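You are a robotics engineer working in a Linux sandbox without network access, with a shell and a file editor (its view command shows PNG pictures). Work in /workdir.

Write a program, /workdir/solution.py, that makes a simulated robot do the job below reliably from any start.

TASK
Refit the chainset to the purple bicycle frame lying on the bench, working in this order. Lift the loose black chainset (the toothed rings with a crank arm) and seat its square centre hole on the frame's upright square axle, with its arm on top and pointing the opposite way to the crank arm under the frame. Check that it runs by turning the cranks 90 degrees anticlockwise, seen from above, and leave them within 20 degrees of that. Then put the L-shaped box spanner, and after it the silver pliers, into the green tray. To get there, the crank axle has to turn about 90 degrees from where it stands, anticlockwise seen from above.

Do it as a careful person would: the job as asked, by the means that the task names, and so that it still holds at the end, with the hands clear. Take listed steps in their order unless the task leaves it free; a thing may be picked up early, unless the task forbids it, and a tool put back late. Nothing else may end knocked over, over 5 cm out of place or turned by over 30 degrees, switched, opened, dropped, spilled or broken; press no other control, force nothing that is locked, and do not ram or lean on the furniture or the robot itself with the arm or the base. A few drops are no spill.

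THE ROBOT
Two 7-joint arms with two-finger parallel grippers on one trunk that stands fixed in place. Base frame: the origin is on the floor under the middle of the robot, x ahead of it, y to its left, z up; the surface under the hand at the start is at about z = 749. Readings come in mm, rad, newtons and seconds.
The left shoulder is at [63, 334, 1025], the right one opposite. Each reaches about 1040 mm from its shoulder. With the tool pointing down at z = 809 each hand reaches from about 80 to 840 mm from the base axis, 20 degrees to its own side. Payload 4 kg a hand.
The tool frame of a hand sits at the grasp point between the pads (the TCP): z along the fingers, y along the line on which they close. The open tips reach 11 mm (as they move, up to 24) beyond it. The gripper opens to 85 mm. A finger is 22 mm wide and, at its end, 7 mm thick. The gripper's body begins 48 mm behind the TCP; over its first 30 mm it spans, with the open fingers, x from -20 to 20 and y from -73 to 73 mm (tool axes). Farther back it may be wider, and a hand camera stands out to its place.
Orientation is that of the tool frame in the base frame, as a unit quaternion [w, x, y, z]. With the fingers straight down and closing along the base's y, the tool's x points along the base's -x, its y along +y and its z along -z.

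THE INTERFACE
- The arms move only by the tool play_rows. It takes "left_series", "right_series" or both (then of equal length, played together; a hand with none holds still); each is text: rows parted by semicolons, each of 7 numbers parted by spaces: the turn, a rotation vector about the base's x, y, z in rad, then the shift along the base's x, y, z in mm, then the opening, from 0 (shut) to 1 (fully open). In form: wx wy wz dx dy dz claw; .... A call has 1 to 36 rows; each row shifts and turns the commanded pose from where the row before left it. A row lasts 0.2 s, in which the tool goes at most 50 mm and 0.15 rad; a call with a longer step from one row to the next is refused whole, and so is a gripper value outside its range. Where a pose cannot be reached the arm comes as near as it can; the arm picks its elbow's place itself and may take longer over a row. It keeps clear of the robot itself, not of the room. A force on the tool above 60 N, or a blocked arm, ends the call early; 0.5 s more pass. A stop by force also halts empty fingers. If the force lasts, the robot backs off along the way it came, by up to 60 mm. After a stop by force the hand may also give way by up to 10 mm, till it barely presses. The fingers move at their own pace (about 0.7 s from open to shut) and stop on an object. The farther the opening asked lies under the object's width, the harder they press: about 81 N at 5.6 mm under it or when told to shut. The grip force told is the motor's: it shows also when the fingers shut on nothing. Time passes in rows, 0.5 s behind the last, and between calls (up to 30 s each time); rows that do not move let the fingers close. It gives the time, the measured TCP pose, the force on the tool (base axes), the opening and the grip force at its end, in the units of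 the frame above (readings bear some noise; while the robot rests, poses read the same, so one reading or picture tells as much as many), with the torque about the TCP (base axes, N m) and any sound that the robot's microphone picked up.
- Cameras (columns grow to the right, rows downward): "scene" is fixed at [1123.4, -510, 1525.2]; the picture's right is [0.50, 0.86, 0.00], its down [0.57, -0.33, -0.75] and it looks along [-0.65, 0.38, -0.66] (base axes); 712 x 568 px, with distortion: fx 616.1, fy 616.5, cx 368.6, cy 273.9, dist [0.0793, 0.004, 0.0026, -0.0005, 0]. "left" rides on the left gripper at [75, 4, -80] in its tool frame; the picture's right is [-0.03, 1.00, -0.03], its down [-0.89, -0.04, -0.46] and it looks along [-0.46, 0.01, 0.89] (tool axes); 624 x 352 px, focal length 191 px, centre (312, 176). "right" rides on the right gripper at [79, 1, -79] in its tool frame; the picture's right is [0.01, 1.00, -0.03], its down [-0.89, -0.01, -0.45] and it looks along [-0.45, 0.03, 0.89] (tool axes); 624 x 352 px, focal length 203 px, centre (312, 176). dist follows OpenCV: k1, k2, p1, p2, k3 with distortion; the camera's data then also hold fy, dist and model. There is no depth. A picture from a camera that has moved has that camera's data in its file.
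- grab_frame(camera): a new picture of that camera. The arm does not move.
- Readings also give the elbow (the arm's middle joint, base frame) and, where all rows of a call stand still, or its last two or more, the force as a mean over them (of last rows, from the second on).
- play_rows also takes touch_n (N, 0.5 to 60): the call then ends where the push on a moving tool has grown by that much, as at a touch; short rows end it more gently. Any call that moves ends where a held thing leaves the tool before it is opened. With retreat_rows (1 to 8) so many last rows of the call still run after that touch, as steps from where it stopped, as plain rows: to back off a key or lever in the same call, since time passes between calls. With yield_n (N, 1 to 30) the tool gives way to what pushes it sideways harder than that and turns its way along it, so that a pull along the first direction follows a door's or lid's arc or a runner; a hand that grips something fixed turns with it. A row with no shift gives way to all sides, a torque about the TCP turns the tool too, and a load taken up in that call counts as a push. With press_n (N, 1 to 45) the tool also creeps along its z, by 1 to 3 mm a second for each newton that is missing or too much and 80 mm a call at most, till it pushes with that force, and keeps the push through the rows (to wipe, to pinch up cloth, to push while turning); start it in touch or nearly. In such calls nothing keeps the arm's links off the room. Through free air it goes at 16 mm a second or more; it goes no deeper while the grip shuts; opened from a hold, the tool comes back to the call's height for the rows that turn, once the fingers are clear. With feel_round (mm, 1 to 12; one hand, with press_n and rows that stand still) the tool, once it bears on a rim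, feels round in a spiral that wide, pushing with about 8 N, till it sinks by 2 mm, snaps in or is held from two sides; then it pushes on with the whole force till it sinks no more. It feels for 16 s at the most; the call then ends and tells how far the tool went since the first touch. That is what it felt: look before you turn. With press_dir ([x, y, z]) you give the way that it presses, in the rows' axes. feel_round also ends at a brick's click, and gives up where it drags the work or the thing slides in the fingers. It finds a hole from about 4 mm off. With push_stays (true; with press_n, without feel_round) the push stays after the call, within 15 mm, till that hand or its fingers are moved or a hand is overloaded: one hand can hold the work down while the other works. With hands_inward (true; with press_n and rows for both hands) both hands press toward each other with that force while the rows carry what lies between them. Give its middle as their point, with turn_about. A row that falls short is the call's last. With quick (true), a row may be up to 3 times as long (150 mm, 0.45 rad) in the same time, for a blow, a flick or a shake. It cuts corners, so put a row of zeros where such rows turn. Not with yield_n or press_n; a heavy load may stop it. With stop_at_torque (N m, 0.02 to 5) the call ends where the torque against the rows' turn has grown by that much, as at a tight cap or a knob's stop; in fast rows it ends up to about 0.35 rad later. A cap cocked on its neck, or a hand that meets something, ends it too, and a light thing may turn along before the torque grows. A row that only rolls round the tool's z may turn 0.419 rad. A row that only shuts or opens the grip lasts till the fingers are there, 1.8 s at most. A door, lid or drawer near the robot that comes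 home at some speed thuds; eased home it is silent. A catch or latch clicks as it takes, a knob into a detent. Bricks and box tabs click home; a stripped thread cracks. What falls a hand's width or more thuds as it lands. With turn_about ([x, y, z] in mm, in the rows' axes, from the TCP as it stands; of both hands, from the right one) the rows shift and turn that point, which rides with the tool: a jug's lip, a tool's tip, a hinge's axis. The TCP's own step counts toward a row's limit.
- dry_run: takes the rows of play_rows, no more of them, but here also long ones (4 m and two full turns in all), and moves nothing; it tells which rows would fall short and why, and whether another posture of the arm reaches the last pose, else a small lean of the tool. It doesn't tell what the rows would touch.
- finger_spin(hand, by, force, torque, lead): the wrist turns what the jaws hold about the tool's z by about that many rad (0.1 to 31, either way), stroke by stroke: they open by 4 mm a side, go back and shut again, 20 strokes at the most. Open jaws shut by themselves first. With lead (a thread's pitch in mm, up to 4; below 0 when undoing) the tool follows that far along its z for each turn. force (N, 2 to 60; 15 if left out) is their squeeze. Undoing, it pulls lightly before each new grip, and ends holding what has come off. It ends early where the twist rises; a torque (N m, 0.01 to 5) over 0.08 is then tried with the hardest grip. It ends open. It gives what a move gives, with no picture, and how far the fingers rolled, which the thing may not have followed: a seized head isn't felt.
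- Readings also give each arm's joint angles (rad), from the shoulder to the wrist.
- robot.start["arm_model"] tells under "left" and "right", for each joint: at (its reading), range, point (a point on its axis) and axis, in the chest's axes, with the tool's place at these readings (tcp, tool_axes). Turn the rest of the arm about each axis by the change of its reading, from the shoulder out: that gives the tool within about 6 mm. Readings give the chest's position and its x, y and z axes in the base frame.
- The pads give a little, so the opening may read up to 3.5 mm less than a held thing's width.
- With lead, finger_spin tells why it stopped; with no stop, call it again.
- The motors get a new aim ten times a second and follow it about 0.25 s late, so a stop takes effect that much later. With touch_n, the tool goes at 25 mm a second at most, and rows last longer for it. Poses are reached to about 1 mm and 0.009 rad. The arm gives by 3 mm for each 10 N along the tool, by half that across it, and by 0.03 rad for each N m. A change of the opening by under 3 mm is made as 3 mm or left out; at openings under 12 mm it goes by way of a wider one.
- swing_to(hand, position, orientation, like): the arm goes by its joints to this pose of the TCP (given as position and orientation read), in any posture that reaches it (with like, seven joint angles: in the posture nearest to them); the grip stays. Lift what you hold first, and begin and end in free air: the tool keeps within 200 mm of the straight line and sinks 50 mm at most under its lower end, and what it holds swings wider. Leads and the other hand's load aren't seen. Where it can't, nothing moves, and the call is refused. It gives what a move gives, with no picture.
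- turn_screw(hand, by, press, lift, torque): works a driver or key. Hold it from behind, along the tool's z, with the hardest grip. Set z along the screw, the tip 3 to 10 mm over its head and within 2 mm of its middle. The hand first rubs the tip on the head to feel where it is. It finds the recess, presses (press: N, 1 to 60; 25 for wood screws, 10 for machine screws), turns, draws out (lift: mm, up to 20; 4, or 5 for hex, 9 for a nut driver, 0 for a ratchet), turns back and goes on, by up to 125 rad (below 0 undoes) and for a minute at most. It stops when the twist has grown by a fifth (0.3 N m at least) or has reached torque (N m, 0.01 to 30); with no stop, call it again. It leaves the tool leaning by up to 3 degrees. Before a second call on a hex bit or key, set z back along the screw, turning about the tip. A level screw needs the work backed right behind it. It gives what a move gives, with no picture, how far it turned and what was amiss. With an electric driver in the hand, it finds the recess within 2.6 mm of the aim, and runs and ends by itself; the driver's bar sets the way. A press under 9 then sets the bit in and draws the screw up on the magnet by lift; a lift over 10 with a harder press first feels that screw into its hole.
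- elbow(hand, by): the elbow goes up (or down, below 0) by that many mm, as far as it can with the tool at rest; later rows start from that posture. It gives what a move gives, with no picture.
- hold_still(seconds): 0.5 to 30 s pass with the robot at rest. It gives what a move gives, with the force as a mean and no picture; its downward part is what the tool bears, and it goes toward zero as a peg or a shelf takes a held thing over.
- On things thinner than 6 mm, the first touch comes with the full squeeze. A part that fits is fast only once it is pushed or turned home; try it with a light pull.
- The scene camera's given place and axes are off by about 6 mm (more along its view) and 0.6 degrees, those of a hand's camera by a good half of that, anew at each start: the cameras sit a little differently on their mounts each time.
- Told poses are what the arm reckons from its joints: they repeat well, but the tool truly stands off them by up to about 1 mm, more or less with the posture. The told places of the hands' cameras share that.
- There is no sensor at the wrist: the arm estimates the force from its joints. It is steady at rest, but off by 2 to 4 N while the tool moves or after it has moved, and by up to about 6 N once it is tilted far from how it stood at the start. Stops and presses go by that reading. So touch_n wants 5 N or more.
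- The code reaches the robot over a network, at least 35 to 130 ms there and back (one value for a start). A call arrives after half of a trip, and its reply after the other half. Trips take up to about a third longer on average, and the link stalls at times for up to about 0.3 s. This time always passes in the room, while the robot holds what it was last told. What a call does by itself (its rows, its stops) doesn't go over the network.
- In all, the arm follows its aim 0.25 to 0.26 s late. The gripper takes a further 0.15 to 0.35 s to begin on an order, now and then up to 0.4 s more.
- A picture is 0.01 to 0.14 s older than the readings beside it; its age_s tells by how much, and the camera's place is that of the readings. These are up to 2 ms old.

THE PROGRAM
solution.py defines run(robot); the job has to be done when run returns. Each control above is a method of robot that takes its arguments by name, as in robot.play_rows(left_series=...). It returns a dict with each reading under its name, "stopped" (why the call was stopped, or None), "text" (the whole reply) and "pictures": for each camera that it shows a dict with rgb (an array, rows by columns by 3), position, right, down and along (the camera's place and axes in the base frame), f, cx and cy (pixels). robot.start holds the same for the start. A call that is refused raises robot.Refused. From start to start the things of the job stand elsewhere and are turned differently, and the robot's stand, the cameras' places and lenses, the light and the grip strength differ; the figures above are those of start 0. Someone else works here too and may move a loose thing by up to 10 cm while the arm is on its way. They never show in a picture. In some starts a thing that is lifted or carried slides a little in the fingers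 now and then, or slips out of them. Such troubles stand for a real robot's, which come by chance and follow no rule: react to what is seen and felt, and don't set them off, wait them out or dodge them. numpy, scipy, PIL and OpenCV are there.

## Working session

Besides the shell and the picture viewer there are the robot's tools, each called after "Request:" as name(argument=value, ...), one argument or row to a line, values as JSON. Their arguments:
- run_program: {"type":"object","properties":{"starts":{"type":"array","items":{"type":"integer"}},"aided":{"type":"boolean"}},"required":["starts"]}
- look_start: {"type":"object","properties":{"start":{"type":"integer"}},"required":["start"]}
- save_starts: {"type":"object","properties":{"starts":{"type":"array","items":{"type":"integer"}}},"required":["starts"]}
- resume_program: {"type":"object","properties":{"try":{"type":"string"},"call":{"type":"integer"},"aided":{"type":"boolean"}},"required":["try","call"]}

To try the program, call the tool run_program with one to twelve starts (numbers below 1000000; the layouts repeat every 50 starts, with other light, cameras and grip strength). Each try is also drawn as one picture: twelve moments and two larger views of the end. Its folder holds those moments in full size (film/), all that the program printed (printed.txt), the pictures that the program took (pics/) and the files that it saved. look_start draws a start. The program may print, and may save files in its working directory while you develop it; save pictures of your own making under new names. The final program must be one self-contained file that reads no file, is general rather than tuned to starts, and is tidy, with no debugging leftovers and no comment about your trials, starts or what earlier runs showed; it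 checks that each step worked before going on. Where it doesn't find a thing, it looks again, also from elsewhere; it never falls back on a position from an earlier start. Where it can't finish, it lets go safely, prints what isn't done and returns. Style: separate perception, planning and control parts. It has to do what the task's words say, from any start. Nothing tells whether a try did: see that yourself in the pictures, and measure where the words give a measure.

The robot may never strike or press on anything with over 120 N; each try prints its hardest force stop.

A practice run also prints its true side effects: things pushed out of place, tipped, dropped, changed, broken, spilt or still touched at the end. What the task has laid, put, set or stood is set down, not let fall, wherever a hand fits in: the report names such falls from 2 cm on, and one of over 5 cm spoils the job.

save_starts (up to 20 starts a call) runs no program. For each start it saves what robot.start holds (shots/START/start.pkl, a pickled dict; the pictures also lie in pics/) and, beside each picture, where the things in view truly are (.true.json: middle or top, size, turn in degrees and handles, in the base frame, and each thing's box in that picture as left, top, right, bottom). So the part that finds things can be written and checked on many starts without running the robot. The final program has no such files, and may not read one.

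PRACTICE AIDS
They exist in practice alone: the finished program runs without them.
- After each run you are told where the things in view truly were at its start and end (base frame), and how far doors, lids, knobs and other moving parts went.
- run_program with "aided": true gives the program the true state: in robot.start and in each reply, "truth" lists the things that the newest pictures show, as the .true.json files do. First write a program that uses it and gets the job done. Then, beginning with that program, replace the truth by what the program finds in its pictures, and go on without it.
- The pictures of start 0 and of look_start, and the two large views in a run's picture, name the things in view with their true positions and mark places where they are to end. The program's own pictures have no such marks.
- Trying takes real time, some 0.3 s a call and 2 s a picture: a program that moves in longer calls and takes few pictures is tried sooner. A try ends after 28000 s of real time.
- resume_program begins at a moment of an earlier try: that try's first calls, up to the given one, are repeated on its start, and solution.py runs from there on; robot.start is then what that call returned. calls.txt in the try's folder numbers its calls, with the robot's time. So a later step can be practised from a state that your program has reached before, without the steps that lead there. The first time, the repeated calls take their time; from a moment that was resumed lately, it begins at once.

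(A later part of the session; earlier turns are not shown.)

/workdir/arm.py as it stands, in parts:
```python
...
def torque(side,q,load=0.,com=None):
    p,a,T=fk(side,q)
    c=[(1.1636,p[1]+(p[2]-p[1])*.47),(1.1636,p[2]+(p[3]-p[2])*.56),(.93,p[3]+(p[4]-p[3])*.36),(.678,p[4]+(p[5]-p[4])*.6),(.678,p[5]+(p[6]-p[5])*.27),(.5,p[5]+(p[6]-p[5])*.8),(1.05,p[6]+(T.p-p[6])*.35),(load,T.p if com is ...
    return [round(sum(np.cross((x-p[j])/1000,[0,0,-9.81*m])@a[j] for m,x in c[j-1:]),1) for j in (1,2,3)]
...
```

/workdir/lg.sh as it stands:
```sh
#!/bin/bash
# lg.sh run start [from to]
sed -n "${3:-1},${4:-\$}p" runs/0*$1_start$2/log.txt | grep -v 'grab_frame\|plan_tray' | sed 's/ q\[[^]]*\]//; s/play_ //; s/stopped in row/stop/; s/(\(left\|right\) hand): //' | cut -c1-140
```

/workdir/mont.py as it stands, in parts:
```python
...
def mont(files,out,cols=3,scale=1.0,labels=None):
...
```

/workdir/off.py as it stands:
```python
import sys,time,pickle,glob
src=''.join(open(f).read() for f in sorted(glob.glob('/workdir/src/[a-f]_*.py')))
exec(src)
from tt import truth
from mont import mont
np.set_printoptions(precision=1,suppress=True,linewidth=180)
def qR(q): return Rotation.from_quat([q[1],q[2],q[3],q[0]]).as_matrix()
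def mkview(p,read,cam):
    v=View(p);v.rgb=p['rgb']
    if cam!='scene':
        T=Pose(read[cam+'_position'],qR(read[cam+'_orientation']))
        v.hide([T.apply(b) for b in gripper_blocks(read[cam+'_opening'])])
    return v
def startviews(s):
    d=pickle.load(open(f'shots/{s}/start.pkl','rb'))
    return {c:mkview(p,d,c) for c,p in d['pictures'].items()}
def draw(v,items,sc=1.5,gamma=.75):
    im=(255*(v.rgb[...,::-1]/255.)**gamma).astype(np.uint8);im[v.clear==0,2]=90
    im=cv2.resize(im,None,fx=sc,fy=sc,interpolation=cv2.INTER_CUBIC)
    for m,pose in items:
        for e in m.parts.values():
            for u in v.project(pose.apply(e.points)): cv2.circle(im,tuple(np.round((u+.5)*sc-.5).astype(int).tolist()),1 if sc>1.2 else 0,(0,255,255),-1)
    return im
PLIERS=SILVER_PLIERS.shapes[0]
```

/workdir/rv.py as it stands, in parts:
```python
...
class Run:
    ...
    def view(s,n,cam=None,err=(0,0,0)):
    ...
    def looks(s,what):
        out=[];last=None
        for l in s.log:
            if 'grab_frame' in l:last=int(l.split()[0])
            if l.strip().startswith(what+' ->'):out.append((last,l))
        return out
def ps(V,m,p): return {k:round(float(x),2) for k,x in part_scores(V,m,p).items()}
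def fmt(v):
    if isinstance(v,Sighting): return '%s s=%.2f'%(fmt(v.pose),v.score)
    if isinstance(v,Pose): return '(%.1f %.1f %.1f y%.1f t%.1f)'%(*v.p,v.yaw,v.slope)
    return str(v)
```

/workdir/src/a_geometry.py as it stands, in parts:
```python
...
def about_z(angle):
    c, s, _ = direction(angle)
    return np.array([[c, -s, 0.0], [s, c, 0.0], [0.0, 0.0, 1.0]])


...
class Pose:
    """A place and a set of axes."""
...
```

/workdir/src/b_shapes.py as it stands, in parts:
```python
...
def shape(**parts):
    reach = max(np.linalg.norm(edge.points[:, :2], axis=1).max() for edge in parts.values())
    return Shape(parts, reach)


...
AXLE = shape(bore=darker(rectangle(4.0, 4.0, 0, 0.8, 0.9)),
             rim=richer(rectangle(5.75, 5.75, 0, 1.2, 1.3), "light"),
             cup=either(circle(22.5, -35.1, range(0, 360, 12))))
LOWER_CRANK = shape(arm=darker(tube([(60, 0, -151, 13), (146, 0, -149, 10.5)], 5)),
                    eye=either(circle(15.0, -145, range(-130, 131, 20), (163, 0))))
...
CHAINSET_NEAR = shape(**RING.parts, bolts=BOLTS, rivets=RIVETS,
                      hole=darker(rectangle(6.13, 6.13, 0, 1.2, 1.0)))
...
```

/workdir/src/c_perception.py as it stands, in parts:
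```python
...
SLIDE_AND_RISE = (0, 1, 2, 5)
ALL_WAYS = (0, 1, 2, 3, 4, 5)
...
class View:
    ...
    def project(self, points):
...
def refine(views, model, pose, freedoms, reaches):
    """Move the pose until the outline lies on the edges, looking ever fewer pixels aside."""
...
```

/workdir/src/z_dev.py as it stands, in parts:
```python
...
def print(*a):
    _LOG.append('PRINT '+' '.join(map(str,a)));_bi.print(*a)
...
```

Request:
run_program(
  starts=[3,1,29,37],
)

```text
start 3: the program ran to its end; ended at 204 s after 92 calls; force stops 0; side effects: none; picture: runs/011_start3/film.png
truly, at the start (base frame, mm): crank axle middle [743.0, 58.0, 810.0], turned to 4.4 degrees (shut 0.0, open 360.0); box spanner middle [408.0, -226.0, 755.0], turned -93.0 degrees; tool tray middle [504.0, 176.0, 762.0], turned -168.0 degrees; pliers middle [595.0, -471.0, 747.0], turned -80.0 degrees; crank bolt middle [539.0, 1.0, 754.0], turned -93.0 degrees; swing arm middle [744.0, 340.0, 846.0], turned to -0.0 degrees (shut 0.0, open 4.0)
truly, at the end (base frame, mm): crank axle middle [779.0, 103.0, 810.0], turned to 97.0 degrees (shut 0.0, open 360.0); box spanner middle [494.0, 185.0, 759.0], turned -168.0 degrees; tool tray middle [504.0, 176.0, 762.0], turned -168.0 degrees; pliers middle [470.0, 143.0, 751.0], turned 104.0 degrees; derailleur cage middle [529.0, 590.0, 868.0], turned to -0.0 degrees (shut 0.0, open 70.0); pedal middle [489.0, -673.0, 753.0], turned 11.0 degrees; spare pedal middle [419.0, -643.0, 753.0], turned -42.0 degrees; pedal platform middle [500.0, -728.0, 753.0], turned to 0.0 degrees (shut 0.0, open 360.0); spare pedal platform middle [382.0, -684.0, 753.0], turned to 0.0 degrees (shut 0.0, open 360.0); swing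 arm middle [744.0, 340.0, 845.0], turned to -0.0 degrees (shut 0.0, open 4.0)
truly, parts that move: crank axle turns from 0 (shut) to 360 (open) degrees: 4.4 at the start, 4.4 to 97 on the way, 97 at the end; swing arm turns from 0 (shut) to 4 (open) degrees: -0 at the start, -0 to -0 on the way, -0 at the end; pliers handle turns from -6 (shut) to 32 (open) degrees: -0 at the start, -6 to -0 on the way, -6 at the end; pedal platform turns from 0 (shut) to 360 (open) degrees: 0 at the start, 0 to 0 on the way, 0 at the end; spare pedal platform turns from 0 (shut) to 360 (open) degrees: 0 at the start, 0 to 0 on the way, 0 at the end; derailleur cage turns from 0 (shut) to 70 (open) degrees: -0 at the start, -0 to -0 on the way, -0 at the end; ninth length of chain turns from -100 (shut) to 100 (open) degrees: -0 at the start, -0 to -0 on the way, -0 at the end; eighth length of chain turns from -100 (shut) to 100 (open) degrees: 0 at the start, 0 to 0 on the way, 0 at the end
Done: getting the arms ready
Done: seating the chainset
Done: turning the cranks
Done: putting the box spanner into the tray
Done: putting the pliers into the tray

start 1: the program ran to its end; ended at 227 s after 106 calls; force stops 0; side effects: none; picture: runs/011_start1/film.png
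truly, at the start (base frame, mm): crank axle middle [707.0, 142.0, 825.0], turned to 4.5 degrees (shut 0.0, open 360.0); box spanner middle [379.0, -151.0, 770.0], turned -92.0 degrees; tool tray middle [428.0, 519.0, 778.0], turned -74.0 degrees; pliers middle [395.0, -386.0, 763.0], turned 134.0 degrees; chainset middle [637.0, -63.0, 831.0], turned -83.0 degrees; duct tape middle [631.0, -132.0, 782.0], turned -89.0 degrees; pliers handle middle [392.0, -394.0, 763.0], turned to -0.0 degrees (shut -6.0, open 32.0); crank bolt middle [511.0, 91.0, 769.0], turned -93.0 degrees
truly, at the end (base frame, mm): crank axle middle [742.0, 188.0, 825.0], turned to 96.0 degrees (shut 0.0, open 360.0); box spanner middle [420.0, 507.0, 774.0], turned -73.0 degrees; tool tray middle [428.0, 519.0, 778.0], turned -74.0 degrees; pliers middle [463.0, 484.0, 767.0], turned 20.0 degrees; derailleur cage middle [479.0, 668.0, 884.0], turned to -0.0 degrees (shut 0.0, open 70.0); swing arm middle [701.0, 424.0, 861.0], turned to -0.0 degrees (shut 0.0, open 4.0); pedal middle [498.0, -550.0, 769.0], turned -2.0 degrees; pedal platform middle [496.0, -606.0, 769.0], turned to 0.0 degrees (shut 0.0, open 360.0); spare pedal middle [415.0, -560.0, 769.0], turned 4.0 degrees; pliers handle middle [459.0, 490.0, 767.0], turned to -6.0 degrees (shut -6.0, open 32.0); spare pedal platform middle [419.0, -616.0, 769.0], turned to 0.0 degrees (shut 0.0, open 360.0); grease brush middle [627.0, -677.0, 764.0], turned -33.0 degrees; rack bolt middle [487.0, -768.0, 766.0], turned -122.0 degrees; rack bolt middle [526.0, -788.0, 766.0], turned -110.0 degrees
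truly, parts that move: crank axle turns from 0 (shut) to 360 (open) degrees: 4.5 at the start, 4.5 to 96 on the way, 96 at the end; pliers handle turns from -6 (shut) to 32 (open) degrees: -0 at the start, -6 to -0 on the way, -6 at the end; pedal platform turns from 0 (shut) to 360 (open) degrees: 0 at the start, 0 to 0 on the way, 0 at the end; spare pedal platform turns from 0 (shut) to 360 (open) degrees: 0 at the start, 0 to 0 on the way, 0 at the end; swing arm turns from 0 (shut) to 4 (open) degrees: -0 at the start, -0 to -0 on the way, -0 at the end; derailleur cage turns from 0 (shut) to 70 (open) degrees: -0 at the start, -0 to -0 on the way, -0 at the end; eighth length of chain turns from -100 (shut) to 100 (open) degrees: 0 at the start, 0 to 0 on the way, 0 at the end; seventh length of chain turns from -100 (shut) to 100 (open) degrees: 0 at the start, 0 to 0 on the way, 0 at the end
Done: getting the arms ready
Done: seating the chainset
Done: turning the cranks
Setback: the fingers shut to 0 mm, which does not fit the thing
Done: putting the box spanner into the tray
Done: putting the pliers into the tray

start 29: the program ran to its end; ended at 233 s after 98 calls; force stops 0; side effects: none; picture: runs/011_start29/film.png
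truly, at the start (base frame, mm): crank axle middle [733.0, 97.0, 826.0], turned to 0.0 degrees (shut 0.0, open 360.0); box spanner middle [419.0, -207.0, 771.0], turned -90.0 degrees; tool tray middle [518.0, 251.0, 778.0], turned -4.0 degrees; pliers middle [444.0, -447.0, 763.0], turned -158.0 degrees; crank bolt middle [548.0, 41.0, 770.0], turned -87.0 degrees; chainset middle [682.0, -107.0, 832.0], turned -104.0 degrees
truly, at the end (base frame, mm): crank axle middle [733.0, 97.0, 826.0], turned to 0.0 degrees (shut 0.0, open 360.0); box spanner middle [419.0, -207.0, 771.0], turned -90.0 degrees; tool tray middle [518.0, 251.0, 778.0], turned -4.0 degrees; pliers middle [444.0, -447.0, 763.0], turned -158.0 degrees; derailleur cage middle [489.0, 615.0, 884.0], turned to -0.0 degrees (shut 0.0, open 70.0); spare pedal middle [449.0, -640.0, 769.0], turned -39.0 degrees; pliers handle middle [451.0, -453.0, 763.0], turned to -0.0 degrees (shut -6.0, open 32.0); swing arm middle [719.0, 379.0, 861.0], turned to -0.0 degrees (shut 0.0, open 4.0); spare pedal platform middle [414.0, -684.0, 769.0], turned to 0.0 degrees (shut 0.0, open 360.0); pedal middle [640.0, -672.0, 769.0], turned -38.0 degrees; pedal platform middle [606.0, -715.0, 769.0], turned to 0.0 degrees (shut 0.0, open 360.0)
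truly, parts that move: crank axle turns from 0 (shut) to 360 (open) degrees: 0 at the start, 0 to 0 on the way, 0 at the end; pliers handle turns from -6 (shut) to 32 (open) degrees: -0 at the start, -0 to -0 on the way, -0 at the end; spare pedal platform turns from 0 (shut) to 360 (open) degrees: 0 at the start, 0 to 0 on the way, 0 at the end; pedal platform turns from 0 (shut) to 360 (open) degrees: 0 at the start, 0 to 0 on the way, 0 at the end; swing arm turns from 0 (shut) to 4 (open) degrees: -0 at the start, -0 to -0 on the way, -0 at the end; derailleur cage turns from 0 (shut) to 70 (open) degrees: -0 at the start, -0 to -0 on the way, -0 at the end; ninth length of chain turns from -100 (shut) to 100 (open) degrees: -0 at the start, -0 to -0 on the way, -0 at the end; eighth length of chain turns from -100 (shut) to 100 (open) degrees: 0 at the start, 0 to 0 on the way, 0 at the end
Done: getting the arms ready
Setback: the chainset is no longer where it was seen
Setback: the axle is not where the frame was seen
Setback: the axle is not where the frame was seen
Setback: the chainset is no longer where it was seen
Setback: the chainset is no longer where it was seen
Setback: the chainset is no longer in the fingers as it was taken
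NOT done: seating the chainset
NOT done: turning the cranks
NOT done: putting the box spanner into the tray
NOT done: putting the pliers into the tray

start 37: the program ran to its end; ended at 42 s after 27 calls; force stops 0; side effects: none; picture: runs/011_start37/film.png
truly, at the start (base frame, mm): crank axle middle [742.0, 74.0, 827.0], turned to 4.5 degrees (shut 0.0, open 360.0); box spanner middle [408.0, -211.0, 772.0], turned -94.0 degrees; tool tray middle [477.0, 296.0, 780.0], turned 129.0 degrees; pliers middle [456.0, -401.0, 765.0], turned 120.0 degrees; chainset middle [660.0, -124.0, 833.0], turned -104.0 degrees; crank bolt middle [540.0, 32.0, 771.0], turned -89.0 degrees; duct tape middle [650.0, -195.0, 784.0], turned -103.0 degrees; pliers handle middle [452.0, -409.0, 765.0], turned to -0.0 degrees (shut -6.0, open 32.0)
truly, at the end (base frame, mm): crank axle middle [742.0, 74.0, 827.0], turned to 4.5 degrees (shut 0.0, open 360.0); box spanner middle [408.0, -211.0, 772.0], turned -94.0 degrees; tool tray middle [477.0, 296.0, 780.0], turned 129.0 degrees; pliers middle [456.0, -401.0, 765.0], turned 120.0 degrees; chainset middle [660.0, -124.0, 833.0], turned -104.0 degrees; duct tape middle [650.0, -195.0, 784.0], turned -103.0 degrees; spare pedal middle [411.0, -602.0, 771.0], turned -42.0 degrees; crank bolt middle [540.0, 32.0, 771.0], turned -89.0 degrees; pedal middle [540.0, -675.0, 771.0], turned 35.0 degrees; spare pedal platform middle [374.0, -644.0, 771.0], turned to 0.0 degrees (shut 0.0, open 360.0); pliers handle middle [452.0, -409.0, 765.0], turned to -0.0 degrees (shut -6.0, open 32.0); pedal platform middle [572.0, -721.0, 771.0], turned to 0.0 degrees (shut 0.0, open 360.0); wire offcut middle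 [863.0, -115.0, 762.0], turned -124.0 degrees
truly, parts that move: crank axle turns from 0 (shut) to 360 (open) degrees: 4.5 at the start, 4.5 to 4.5 on the way, 4.5 at the end; pliers handle turns from -6 (shut) to 32 (open) degrees: -0 at the start, -0 to -0 on the way, -0 at the end; spare pedal platform turns from 0 (shut) to 360 (open) degrees: 0 at the start, 0 to 0 on the way, 0 at the end; pedal platform turns from 0 (shut) to 360 (open) degrees: 0 at the start, 0 to 0 on the way, 0 at the end; swing arm turns from 0 (shut) to 4 (open) degrees: -0 at the start, -0 to -0 on the way, -0 at the end; derailleur cage turns from 0 (shut) to 70 (open) degrees: -0 at the start, -0 to -0 on the way, -0 at the end; eighth length of chain turns from -100 (shut) to 100 (open) degrees: 0 at the start, 0 to 0 on the way, 0 at the end; seventh length of chain turns from -100 (shut) to 100 (open) degrees: 0 at the start, 0 to 0 on the way, 0 at the end
Done: getting the arms ready
Setback: the left arm fell short of its goal
Setback: the left arm fell short of its goal
Setback: the left arm fell short of its goal
Setback: the left arm fell short of its goal
Setback: the left arm fell short of its goal
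Setback: the left arm fell short of its goal
NOT done: seating the chainset
NOT done: turning the cranks
NOT done: putting the box spanner into the tray
NOT done: putting the pliers into the tray
Setback: the left arm fell short of its goal
Setback: the left arm fell short of its goal
Setback: the left arm fell short of its goal
Setback: the left arm fell short of its goal
Setback: the left arm fell short of its goal
Setback: the left arm fell short of its goal
```

```bash
cd /workdir && head -8 runs/011_start37/log.txt | cut -c1-170; ./lg.sh 11 29 | grep 'see_\|rej\|PRINT\|hub_grip'; ./lg.sh 11 1 | grep -B9 -A10 'Setback'
```

```text
1 t3 play_ r n8  (428.1 -167.8 1123.9 y33.5 t0.3) op85.1 F[0.6, 0.1, 0.5] q[72, 20, 70, 80, -18, 93, 30]  
2 t5 play_ l n8  (436.3 146.5 1116.9 y-35.3 t0.3) op85.1 F[0.1, -0.7, 1.4] q[68, 21, 64, 78, -19, 92, 29]  
3 t10 swing r n1  (500.2 -560.2 1150.0 y-0.1 t0.2) op85.1 F[-0.1, 1.5, 0.3] q[-25, 26, 6, 53, -3, 101, 29]  
PRINT Done: getting the arms ready
4 t14 play_ l n13  (600.5 239.7 1130.0 y-90.1 t27.1) op85.1 F[-1.0, 0.1, 2.6] q[13, 36, 42, 53, -50, 106, 104]  
5 grab_frame {'camera': 'left'}
    see_frame -> (751.2 108.3 932.6 y-0.1 t0.0) s=0.56  0.4s
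6 t16 play_ l n9  (569.3 -60.4 1099.9 y-74.7 t26.8) op85.1 F[0.7, 0.0, 1.8] q[50, 36, 46, 60, -49, 81, 65]  
PRINT Done: getting the arms ready
    see_frame -> (737.3 134.2 939.9 y3.5 t0.0) s=0.58  0.4s
    see_chainset -> (676.4 -144.0 841.8 y70.4 t0.3) s=0.94  1.3s
    plan_hub_grip -> [right (-12.1 5.6 14.3 y-25.0 t58.0)]  0.0s
    see_axle -> (729.7 138.5 940.5 y-90.6 t0.0) s=0.52  1.6s
    rejected (671.9 -146.0 831.1 y69.8 t0.2) s=0.52
    see_chainset_closely -> None  2.5s
PRINT Setback: the chainset is no longer where it was seen
    see_chainset -> (676.4 -144.0 842.0 y70.2 t0.6) s=0.94  1.4s
    plan_hub_grip -> [right (-12.1 5.6 14.3 y-25.0 t58.0)]  0.0s
    rejected (729.3 137.7 940.9 y-91.1 t0.0) s=0.42
    see_axle -> None  1.5s
PRINT Setback: the axle is not where the frame was seen
    see_frame -> (736.7 134.9 936.7 y3.1 t0.0) s=0.49  0.4s
    see_chainset -> (676.2 -143.7 842.4 y70.3 t0.7) s=0.94  1.3s
    plan_hub_grip -> [right (-12.1 5.6 14.3 y-25.0 t58.0)]  0.0s
    rejected (729.4 137.9 940.4 y-90.8 t0.0) s=0.43
    see_axle -> None  1.6s
PRINT Setback: the axle is not where the frame was seen
    see_frame -> (735.0 135.0 941.3 y3.2 t0.0) s=0.53  0.4s
    see_chainset -> (676.3 -143.8 842.3 y70.3 t0.8) s=0.94  1.4s
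    plan_hub_grip -> [right (-12.1 5.6 14.3 y-25.0 t58.0)]  0.0s
    see_axle -> (729.3 137.9 940.4 y-90.4 t0.0) s=0.52  1.7s
    rejected (672.0 -146.6 831.2 y69.8 t0.2) s=0.49
    see_chainset_closely -> None  2.5s
PRINT Setback: the chainset is no longer where it was seen
    see_chainset -> (676.2 -144.0 842.0 y70.3 t0.3) s=0.94  1.3s
    plan_hub_grip -> [right (-12.1 5.6 14.3 y-25.0 t58.0)]  0.0s
    see_axle -> (729.3 137.5 941.4 y-89.2 t0.0) s=0.67  1.6s
    rejected (672.0 -146.4 831.3 y69.8 t0.1) s=0.48
    see_chainset_closely -> None  2.5s
PRINT Setback: the chainset is no longer where it was seen
    see_chainset -> (676.2 -144.0 842.2 y70.4 t0.5) s=0.94  1.2s
    plan_hub_grip -> [right (-12.1 5.6 14.3 y-25.0 t58.0)]  0.0s
    see_axle -> (729.3 137.7 940.9 y-89.5 t0.0) s=0.69  1.5s
    see_chainset_closely -> (671.9 -146.3 831.2 y69.8 t0.2) s=0.56  2.4s
    rejected (748.5 143.4 986.5 y71.3 t3.8) s=0.41
    see_chainset_closely -> None  2.6s
PRINT Setback: the chainset is no longer in the fingers as it was taken
PRINT NOT done: seating the chainset
PRINT NOT done: turning the cranks
PRINT NOT done: putting the box spanner into the tray
PRINT NOT done: putting the pliers into the tray
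    see_tray -> (431.4 518.7 757.6 y106.2 t0.0) s=0.91  0.2s
    see_tool -> (360.8 -133.6 757.6 y-91.9 t0.0) s=0.85  1.0s
43 t92 l n24  (361.6 -134.2 842.7 y-92.1 t0.5) op85.1 F[-0.6, 0.5, -0.2]  
    see_tool_closely -> (358.9 -141.4 757.6 y-91.3 t0.0) s=0.60  0.3s
45 t94 l n2  (359.4 -141.6 818.5 y-91.2 t0.2) op85.1 F[-1.2, 1.6, -0.6]  
46 t95 l n2  (359.3 -141.7 818.4 y-91.2 t0.2) op43.6 F[-1.3, 1.7, -0.8]  
47 t99 l n28 {'touch_n': 6} (357.8 -141.5 779.8 y-91.2 t0.1) op43.6 F[-2.4, 1.6, 0.5] stop 15 the force on t 
48 t100 l n1  (358.1 -141.9 783.6 y-91.2 t0.2) op43.6 F[-2.5, -0.5, -0.7]  
49 t101 l n2  (357.9 -141.8 783.6 y-91.2 t0.2) op0.0 F[-2.3, -0.3, -0.8]  
PRINT Setback: the fingers shut to 0 mm, which does not fit the thing
50 t102 l n2  (357.9 -141.8 783.6 y-91.2 t0.2) op16.1 F[-2.2, -0.5, -0.5]  
51 t104 l n4  (358.4 -142.2 873.5 y-91.2 t0.2) op16.1 F[-0.2, 1.6, -0.9]  
52 t106 l n2  (358.5 -142.2 873.3 y-91.2 t0.2) op85.1 F[-0.3, 1.6, -1.1]  
53 t111 l n24  (498.4 561.0 1149.7 y-0.1 t0.4) op85.1 F[-1.5, 0.5, -1.9]  
    see_tray -> (431.2 518.5 757.6 y106.1 t0.0) s=0.91  0.2s
    see_tool -> (406.5 -99.7 757.6 y-92.2 t0.0) s=0.81  0.9s
56 t119 l n23  (407.4 -98.6 842.5 y-91.9 t0.2) op85.1 F[-1.6, 0.1, -0.9]  
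    see_tool_closely -> (405.2 -108.0 757.6 y-91.2 t0.0) s=0.60  0.2s
58 t120 l n2  (405.2 -108.7 818.4 y-91.5 t0.3) op85.1 F[-0.8, 0.1, -0.2]  
59 t122 l n2  (405.6 -108.8 818.8 y-91.5 t0.2) op43.6 F[-2.2, 0.6, -0.1]  
```

View /workdir/runs/011_start3/film.png

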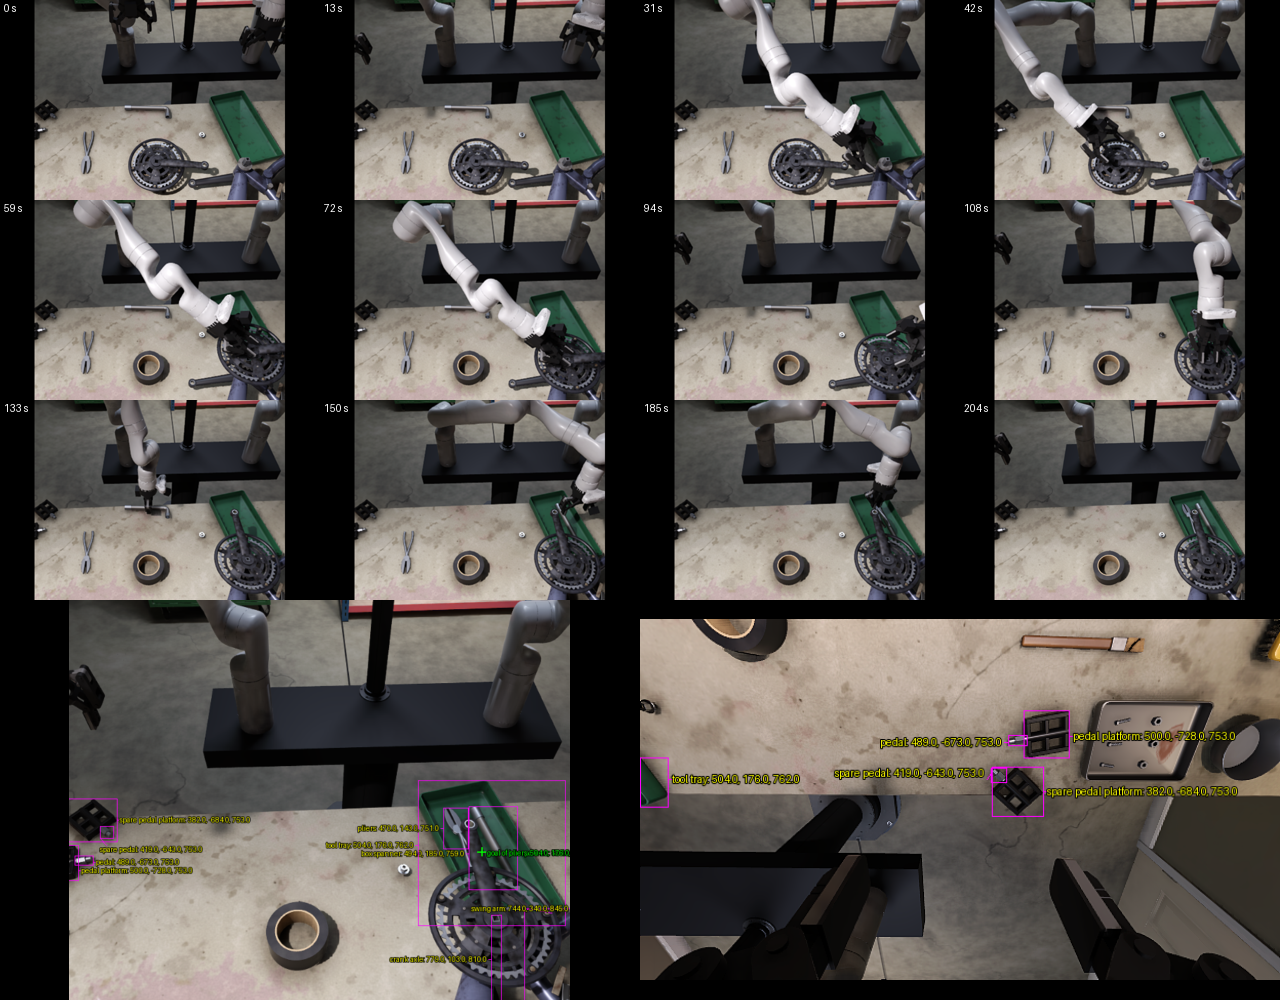

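```bash
cd /workdir && sed -n 9,26p runs/011_start37/log.txt | cut -c1-170; tail -22 runs/011_start29/log.txt | head -17| cut -c1-170; python - <<'E'
from rv import *
R=Run(11,29);ims=[]
k=R.looks('see_chainset_closely')
v=R.view(k[0][0]);p=refine([v],CHAINSET_NEAR,Pose([672,-146,831],about_z(70)),ALL_WAYS,(8,6,4,3,2,2));print(fmt(p),ps([v],CHAINSET_NEAR,p));ims.append(draw(v,[(CHAINSET_NEAR,p)],1.5))
v=R.view(k[-1][0]);ims.append(draw(v,[],1.5))
n=R.looks('see_axle')[1][0];V=[R.view(j) for j in (n-4,n-2,n)]
p=refine(V,AXLE,Pose([729.3,137.7,940.9],about_z(-91)),SLIDE_AND_RISE,(6,4,3,2,2));print(fmt(p))
cr=[]
for v in V:
    print(ps([v],AXLE,p),ps([v],LOWER_CRANK,p@Pose([0,0,0],about_z(5))));u=(v.project(p.p)*5).astype(int);cr.append(draw(v,[(AXLE,p)],5)[u[1]-200:u[1]+328,u[0]-156:u[0]+156])
h=min(c.shape[0] for c in cr);ims.append(np.hstack([c[:h] for c in cr]));ims.append(draw(V[0],[(LOWER_CRANK,p@Pose([0,0,0],about_z(5)))],1.5))
mont(ims,'v/b.png',2)
E
```

```text
7 grab_frame {'camera': 'left'}
    see_chainset -> (653.8 -159.8 844.7 y71.1 t0.2) s=0.97  1.3s
    plan_hub_grip -> [left (10.7 5.0 15.2 y-155.0 t54.0)]  0.0s
8 t21 play_ l n12  (700.9 228.9 992.4 y-67.3 t54.2) op85.1 F[-1.6, 0.2, 1.1] q[5, 46, 36, 79, -81, 83, 117]  
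9 grab_frame {'camera': 'left'}
10 t23 play_ l n5  (698.1 129.5 992.7 y-67.2 t54.2) op85.1 F[-0.8, -1.3, 1.1] q[16, 44, 34, 83, -84, 74, 114]  
11 grab_frame {'camera': 'left'}
12 t24 play_ l n4  (751.2 108.4 977.3 y-66.4 t54.0) op85.1 F[0.8, 1.3, 3.4] q[15, 51, 34, 69, -85, 74, 107]  
13 grab_frame {'camera': 'left'}
    see_axle -> (739.8 116.7 952.7 y-88.9 t0.0) s=0.74  1.6s
14 t29 play_ l n13  (748.2 127.4 976.8 y23.2 t53.5) op85.1 F[1.2, -1.7, -1.0] q[48, 44, 26, 82, -131, -33, 87]  
15 grab_frame {'camera': 'left'}
    rejected (735.8 113.8 952.7 y-88.9 t0.0) s=0.41
16 t33 play_ l n21  (669.8 -99.4 1053.3 y-64.6 t53.9) op85.1 F[-2.3, -0.1, 2.5] q[-8, 78, -108, 74, -94, -56, 175]  
PRINT Setback: the left arm fell short of its goal
17 t34 play_ l n8  (670.1 -99.2 1070.2 y-64.6 t53.9) op85.1 F[-1.0, 1.1, 2.0] q[-6, 80, -115, 73, -89, -63, 176]  
PRINT Setback: the left arm fell short of its goal
18 t35 play_ l n7  (668.9 -99.8 1079.7 y-64.4 t54.1) op85.1 F[-0.5, 0.0, 1.2] q[-5, 81, -119, 72, -86, -66, 175]  
    see_chainset_closely -> (671.9 -146.3 831.2 y69.8 t0.2) s=0.56  2.4s
85 t200 play_ r n2  (662.2 -155.2 875.0 y44.9 t57.6) op85.2 F[2.0, -0.3, 2.6] q[-24, 50, -34, 112, 53, -24, -3]  
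86 t202 play_ r n2  (662.1 -155.2 875.0 y44.9 t57.6) op53.2 F[1.8, -0.3, 2.6] q[-24, 50, -34, 112, 53, -24, -3]  
87 t204 play_ r n26 {'touch_n': 6} (663.0 -156.1 850.3 y44.7 t58.4) op53.2 F[1.6, 0.1, 3.0] q[-22, 53, -30, 112, 50, -28, 1] stopped in row 10 (right hand): the force on 
88 t205 play_ r n1  (662.4 -155.5 852.1 y44.6 t58.5) op53.2 F[2.3, -2.0, 2.0] q[-22, 53, -31, 112, 50, -28, 1]  
89 t207 play_ r n2  (662.6 -155.4 852.2 y44.2 t58.1) op36.0 F[1.7, 0.0, -0.1] q[-22, 52, -31, 112, 51, -27, 1]  
90 t212 play_ r n21  (724.3 125.0 1023.0 y65.6 t57.7) op35.6 F[3.4, 0.3, -6.6] q[-6, 72, -85, 65, 61, 37, 12]  
91 t213 play_ r n2  (723.5 125.8 1020.1 y65.5 t58.0) op35.6 F[2.2, -1.7, -6.7] q[-6, 72, -85, 65, 61, 36, 12]  
92 grab_frame {'camera': 'right'}
    rejected (748.5 143.4 986.5 y71.3 t3.8) s=0.41
    see_chainset_closely -> None  2.6s
PRINT Setback: the chainset is no longer in the fingers as it was taken
93 t220 play_ r n22  (662.8 -155.2 891.9 y44.0 t58.3) op35.6 F[1.7, 0.2, -8.4] q[-24, 48, -33, 112, 55, -24, -6]  
94 t224 play_ r n28 {'touch_n': 12} (661.6 -155.6 856.3 y44.2 t58.7) op35.6 F[1.3, -1.4, -2.5] q[-21, 52, -29, 112, 51, -29, 0] stopped in row 14 (right hand): the force 
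95 t226 play_ r n2  (661.1 -156.1 856.3 y44.5 t58.8) op52.0 F[0.1, -0.4, 0.8] q[-21, 52, -29, 113, 51, -30, 0]  
96 t227 play_ r n4  (662.4 -155.3 946.4 y44.5 t58.3) op52.0 F[1.9, 0.6, 1.3] q[-31, 44, -44, 110, 63, -14, -16]  
97 t229 play_ r n2  (662.4 -155.3 946.3 y44.5 t58.3) op85.2 F[1.8, 0.5, 1.3] q[-31, 44, -44, 110, 63, -15, -16]  
(672.4 -145.3 831.1 y69.8 t0.2) {'guard': 0.64, 'gap': 0.59, 'bolts': 0.55, 'rivets': 0.99, 'hole': 0.92}
(729.6 138.4 940.9 y-91.1 t0.0)
{'bore': 0.99, 'rim': 0.6, 'cup': 0.74} {'arm': 0.51, 'eye': 0.53}
{'bore': 0.99, 'rim': 0.9, 'cup': 0.92} {'arm': 0.87, 'eye': 0.0}
{'bore': 0.96, 'rim': 0.3, 'cup': 0.84} {'arm': 0.06, 'eye': 0.0}
```

View /workdir/v/b.png

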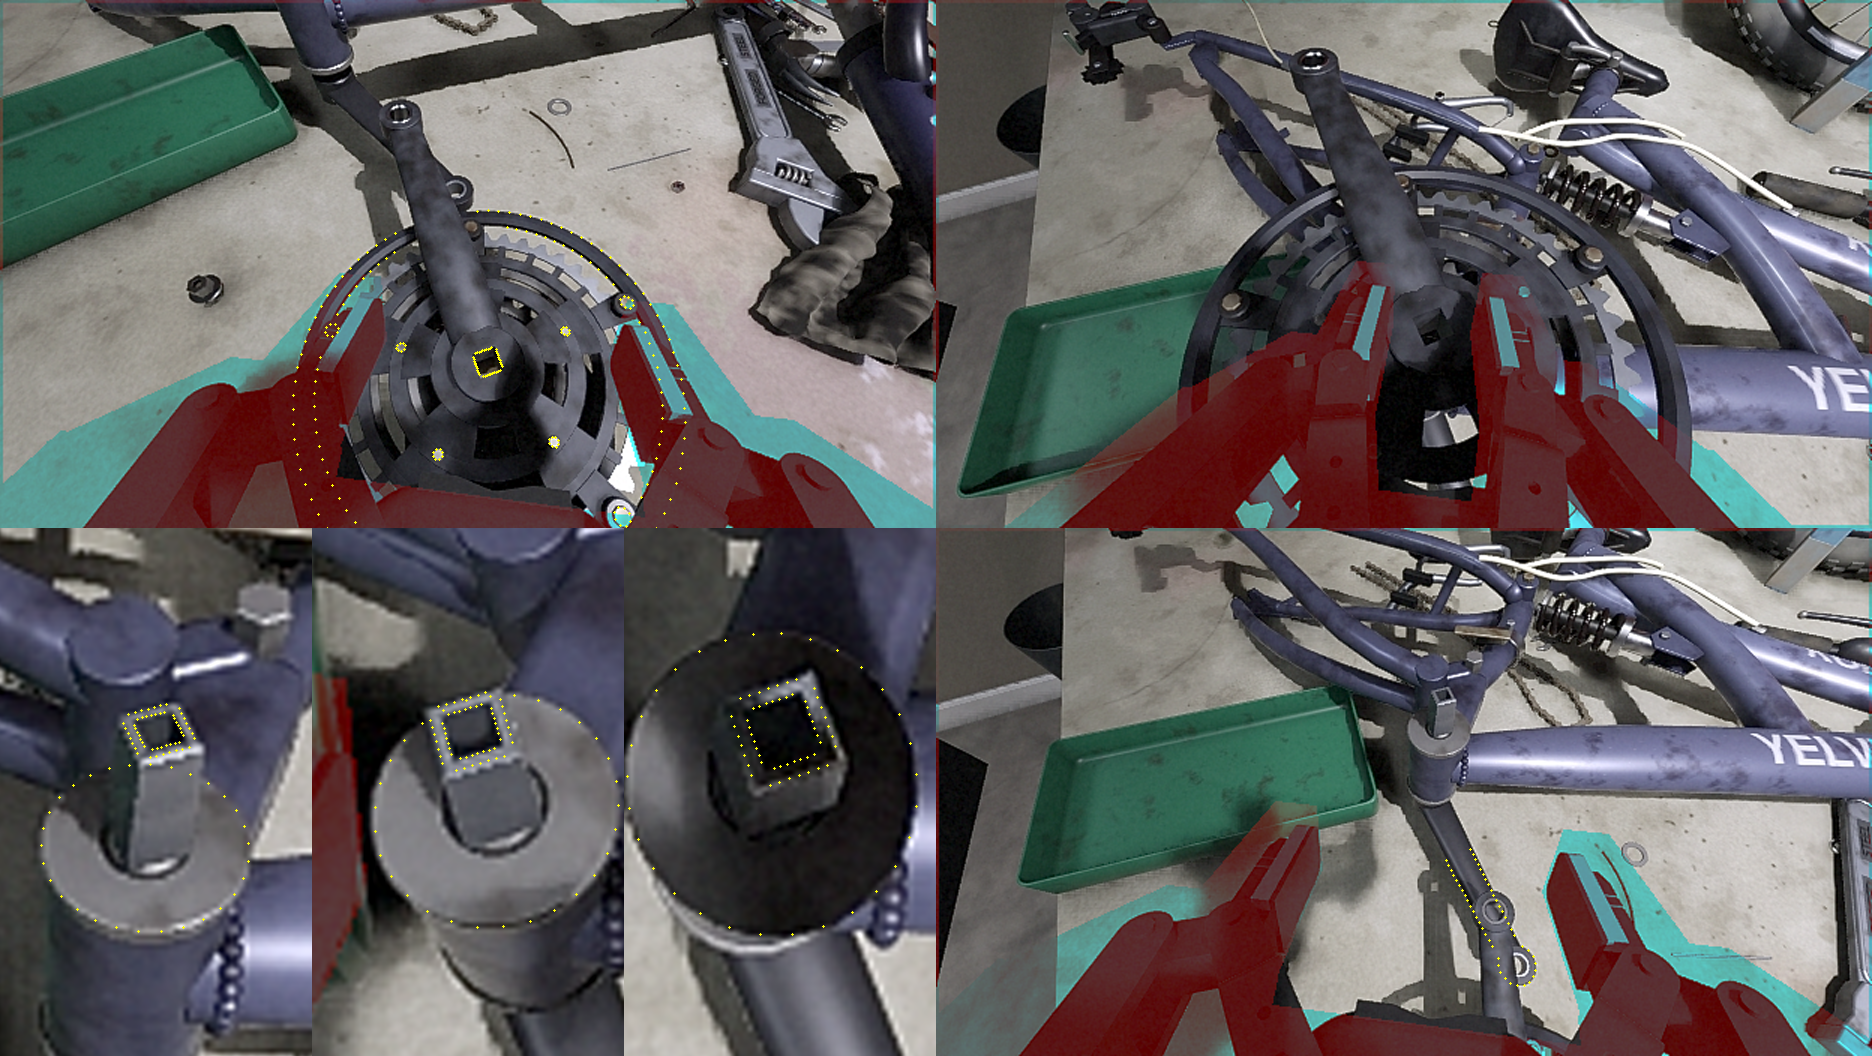

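```bash
cd /workdir && grep -v 'grab_frame\|plan_tray' runs/011_start3/log.txt | sed -n 9,100p | sed 's/play_ //; s/stopped in row.*/stop/' | cut -c1-130 | awk '!/ n2  / || /op36/' ; python - <<'E'
from arm import *
for st,ks in((29,(90,91)),(3,range(22,34))):
  for k,name,a,r in Run(11,st).rec:
    if k in ks and name=='play_rows': print(st,k,[float(x) for x in torque('right',r['right_joint angles'],.95)])
E
```

```text
    plan_hub_grip -> [right (-12.1 5.6 14.3 y-25.0 t58.0)]  0.0s
8 t24 l n17  (500.7 560.4 1150.4 y-0.2 t0.2) op85.2 F[-1.9, 0.8, 0.6] q[3, 36, 71, 54, -36, 109, 52]  
9 t29 r n21  (677.2 -20.9 991.3 y62.6 t58.3) op85.2 F[1.0, 0.9, -0.1] q[-17, 47, -44, 90, -47, 21, 97]  
11 t31 r n5  (755.0 41.8 991.3 y63.2 t57.8) op85.2 F[0.7, 0.6, -0.8] q[-1, 52, -31, 69, -41, 29, 83]  
13 t32 r n4  (737.1 94.7 976.5 y62.3 t58.2) op85.2 F[1.4, 0.6, 0.5] q[3, 54, -32, 71, -42, 22, 83]  
    see_axle -> (737.2 95.0 934.8 y-90.2 t0.0) s=0.72  1.6s
15 t37 r n13  (736.9 95.2 977.0 y-27.6 t58.1) op85.2 F[0.8, -0.8, -1.8] q[47, 69, -17, 29, -105, -80, 88]  
17 t42 r n18  (673.3 -200.1 891.4 y54.5 t58.1) op85.2 F[1.6, 1.1, -0.2] q[-45, 65, -62, 100, -6, 11, 80]  
    see_chainset_closely -> (684.4 -190.2 825.5 y79.7 t0.1) s=0.63  2.5s
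21 t51 r n27 {'touch_n': 6} (677.0 -201.3 834.5 y54.9 t57.9) op53.2 F[1.0, 0.4, 0.1] q[-44, 73, -61, 100, -3, 7, 83] stop
22 t52 r n1  (676.6 -200.2 836.4 y54.9 t57.9) op53.2 F[0.9, -0.7, -0.7] q[-44, 72, -61, 100, -3, 6, 83]  
23 t53 r n2  (677.0 -200.7 836.7 y55.1 t57.9) op36.0 F[2.2, -0.6, 0.0] q[-44, 72, -61, 100, -3, 7, 83]  
24 t59 r n21  (733.2 85.6 1007.1 y65.1 t58.0) op36.0 F[0.5, 0.6, -10.0] q[-4, 56, -48, 68, -10, 24, 60]  
25 t60 r n2  (734.1 85.6 1004.3 y65.1 t58.0) op36.0 F[1.1, 0.1, -7.8] q[-4, 56, -48, 68, -10, 24, 60]  
    see_chainset_closely -> (739.2 97.9 990.0 y89.9 t0.1) s=0.77  0.6s
27 t61 r n2  (733.8 86.3 994.5 y64.5 t58.2) op36.0 F[0.9, -1.0, -8.1] q[-4, 57, -48, 69, -10, 22, 61]  
    see_chainset_closely -> (739.0 98.5 980.0 y89.5 t0.1) s=0.64  2.5s
29 t65 r n2  (734.0 85.9 985.5 y64.8 t58.0) op36.0 F[0.3, -0.1, -7.6] q[-4, 58, -49, 69, -10, 22, 61]  
    see_chainset_closely -> (739.1 98.0 971.2 y89.8 t0.2) s=0.74  2.5s
31 t69 r n2  (734.5 86.4 981.8 y64.8 t58.0) op36.0 F[0.0, 0.0, -7.0] q[-4, 58, -49, 69, -10, 22, 62]  
32 t72 r n16 {'touch_n': 8} (734.3 86.1 948.6 y64.7 t58.2) op36.0 F[0.2, -0.5, -5.2] q[-5, 62, -50, 71, -9, 18, 64] stop
33 t76 r n15 {'press_n': 44} (733.6 85.4 946.4 y64.8 t60.4) op36.0 F[-11.2, -8.9, 35.5] q[-7, 64, -53, 73, -8, 16, 67]  snap
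34 t78 r n10 {'press_n': 6} (734.0 86.0 947.0 y65.3 t58.7) op36.0 F[1.9, 3.0, -1.2] q[-5, 62, -51, 72, -8, 17, 65]  
    see_chainset_closely -> (739.2 98.5 933.1 y90.4 t0.1) s=0.91  0.1s
NOTE seated snap [-0.3  0.3  1.4]
PRINT Done: seating the chainset
37 t83 r n5  (733.7 87.0 1035.3 y64.8 t58.2) op52.8 F[-0.2, -0.6, -0.6] q[-3, 54, -48, 66, -9, 27, 57]  
    plan_hub_grip -> [left (5.2 -0.0 17.6 y180.0 t38.0)]  0.0s
39 t89 r n20  (500.1 -559.8 1150.1 y0.2 t0.4) op85.2 F[0.0, 0.8, -0.3] q[-32, 27, -9, 53, 4, 100, 25]  
40 t94 l n21  (738.7 103.9 993.6 y-89.4 t37.9) op85.2 F[-1.6, -0.1, 2.5] q[11, 61, 36, 30, -69, 96, 92]  
    see_chainset_closely -> (736.3 99.5 944.0 y90.7 t0.6) s=0.90  0.6s
44 t101 l n27 {'touch_n': 6} (739.6 103.6 946.5 y-89.4 t37.8) op53.2 F[-2.4, -1.3, 3.5] q[12, 63, 35, 37, -68, 92, 98] stop
45 t101 l n1  (739.2 103.5 948.5 y-88.9 t37.8) op53.2 F[-2.0, -0.7, 1.0] q[13, 62, 35, 38, -68, 91, 98]  
47 t108 l n25  (733.4 98.6 948.3 y2.3 t37.4) op35.6 F[-2.8, 3.9, 1.1] q[60, 55, 69, 82, -60, 42, 14]  
49 t111 l n5  (734.7 97.2 1038.4 y2.4 t37.9) op51.1 F[-2.3, 1.0, -1.4] q[60, 51, 77, 74, -54, 53, 8]  
    see_chainset_closely -> (738.2 98.5 930.7 y-178.1 t0.6) s=0.77  0.5s
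NOTE turned 92.12 [-1.2  0.3 -1. ]
PRINT Done: turning the cranks
52 t117 l n16  (499.5 560.1 1149.8 y-0.1 t0.5) op85.2 F[-2.7, 0.6, 2.2] q[2, 36, 71, 54, -36, 109, 52]  
    see_tray -> (502.7 178.2 741.7 y13.0 t0.0) s=0.68  0.2s
    see_tool -> (389.6 -213.9 741.7 y-93.6 t0.0) s=0.90  0.9s
55 t126 r n20  (388.7 -213.9 827.2 y86.4 t0.1) op85.2 F[-0.8, 0.7, -0.9] q[-1, 29, -27, 122, 23, 34, 44]  
    see_tool_closely -> (388.4 -218.0 741.7 y-92.9 t0.0) s=0.56  0.2s
59 t132 r n28 {'touch_n': 6} (388.8 -218.2 764.4 y86.8 t0.2) op42.8 F[0.1, 0.3, 2.3] q[5, 37, -19, 125, 30, 23, 39] stop
60 t133 r n1  (388.7 -218.2 767.7 y86.9 t0.2) op42.8 F[-0.7, 0.8, 0.1] q[5, 36, -19, 125, 30, 23, 39]  
62 t140 r n21  (495.4 207.2 860.2 y13.0 t0.2) op19.2 F[-0.4, 0.5, -2.3] q[49, 64, -6, 33, 6, 83, -40]  
    see_tray_again -> (503.0 176.6 741.7 y12.7 t0.0) s=0.92  0.1s
64 t141 r n3  (496.4 205.4 825.1 y12.5 t0.2) op19.2 F[-0.1, -0.3, -2.0] q[49, 66, -6, 36, 6, 78, -40]  
65 t145 r n32 {'touch_n': 8} (496.8 205.9 772.0 y12.4 t0.1) op19.2 F[-1.1, -0.1, -0.9] q[49, 69, -6, 39, 6, 72, -40] stop
67 t148 r n4  (496.9 205.1 862.0 y12.4 t0.1) op35.2 F[0.7, 0.5, 0.4] q[49, 64, -6, 33, 5, 83, -40]  
    rejected (491.9 204.9 744.7 y-167.2 t0.0) s=0.47
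    see_tool_closely -> None  0.2s
70 t155 r n24  (499.7 -560.7 1149.6 y0.1 t0.4) op85.2 F[0.0, 0.7, 0.0] q[-22, 26, 11, 53, -5, 101, 31]  
    rejected (288.9 -219.1 741.7 y-42.9 t0.0) s=0.48
    see_tool -> None  0.9s
72 t159 l n12  (500.2 149.9 1120.2 y-0.1 t0.2) op85.2 F[-1.0, 1.0, 0.5] q[60, 36, 80, 66, -37, 104, 8]  
    see_tool -> (498.6 207.3 741.7 y-167.6 t0.0) s=0.88  0.9s
PRINT Done: putting the box spanner into the tray
74 t163 l n12  (500.0 560.8 1149.9 y-0.1 t0.3) op85.2 F[-2.1, 0.1, 0.2] q[2, 36, 70, 54, -36, 109, 52]  
    see_tray -> (503.1 179.1 741.7 y13.0 t0.0) s=0.67  0.2s
    see_tool -> (625.3 -465.8 741.7 y4.3 t0.0) s=0.96  2.7s
77 t170 r n13  (605.7 -467.3 826.9 y4.2 t0.1) op85.2 F[-0.5, -0.4, 0.2] q[-10, 46, 7, 78, -6, 56, 23]  
    see_tool_closely -> (625.7 -465.8 741.7 y4.6 t0.0) s=0.90  0.6s
81 t177 r n28 {'touch_n': 6} (606.1 -467.2 764.7 y4.7 t0.1) op39.6 F[-1.0, 0.9, 1.3] q[-11, 52, 6, 81, -6, 48, 24] stop
82 t177 r n1  (606.3 -467.2 768.4 y4.7 t0.1) op39.6 F[-0.9, 0.6, -1.0] q[-11, 51, 6, 81, -6, 48, 24]  
84 t186 r n30  (457.9 143.2 859.9 y-167.0 t0.3) op16.8 F[0.0, -0.4, -2.4] q[34, 57, -40, 60, 34, 73, 124]  
    see_tray_again -> (503.8 175.9 741.7 y12.3 t0.0) s=0.92  0.1s
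86 t187 r n3  (458.2 140.9 824.7 y-167.5 t0.4) op16.8 F[0.2, 0.1, -2.0] q[33, 59, -39, 63, 35, 68, 122]  
87 t191 r n32 {'touch_n': 8} (459.0 140.3 772.4 y-167.5 t0.3) op16.8 F[-1.0, 0.2, -1.7] q[34, 63, -37, 65, 37, 64, 121] stop
89 t194 r n4  (458.4 140.7 862.6 y-167.5 t0.3) op32.8 F[-1.0, 1.0, -0.8] q[34, 57, -39, 60, 34, 74, 124]  
    see_tool_closely -> (438.2 135.0 744.7 y-167.9 t0.0) s=0.94  0.6s
PRINT Done: putting the pliers into the tray
92 t204 r n33  (500.1 -560.6 1149.7 y-0.2 t0.2) op85.2 F[-0.2, 1.9, -0.1] q[-27, 26, 1, 53, 0, 100, 28]  
29 90 [30.1, 15.2, 5.5]
29 91 [30.1, 15.3, 5.5]
3 22 [22.3, 15.2, 3.6]
3 23 [22.3, 15.2, 3.6]
3 24 [30.0, 11.4, 12.1]
3 25 [30.1, 11.4, 12.1]
3 27 [30.1, 11.6, 11.9]
3 29 [30.2, 11.7, 11.7]
3 31 [30.3, 11.8, 11.6]
3 32 [30.3, 12.5, 10.6]
3 33 [29.9, 13.3, 9.8]
```

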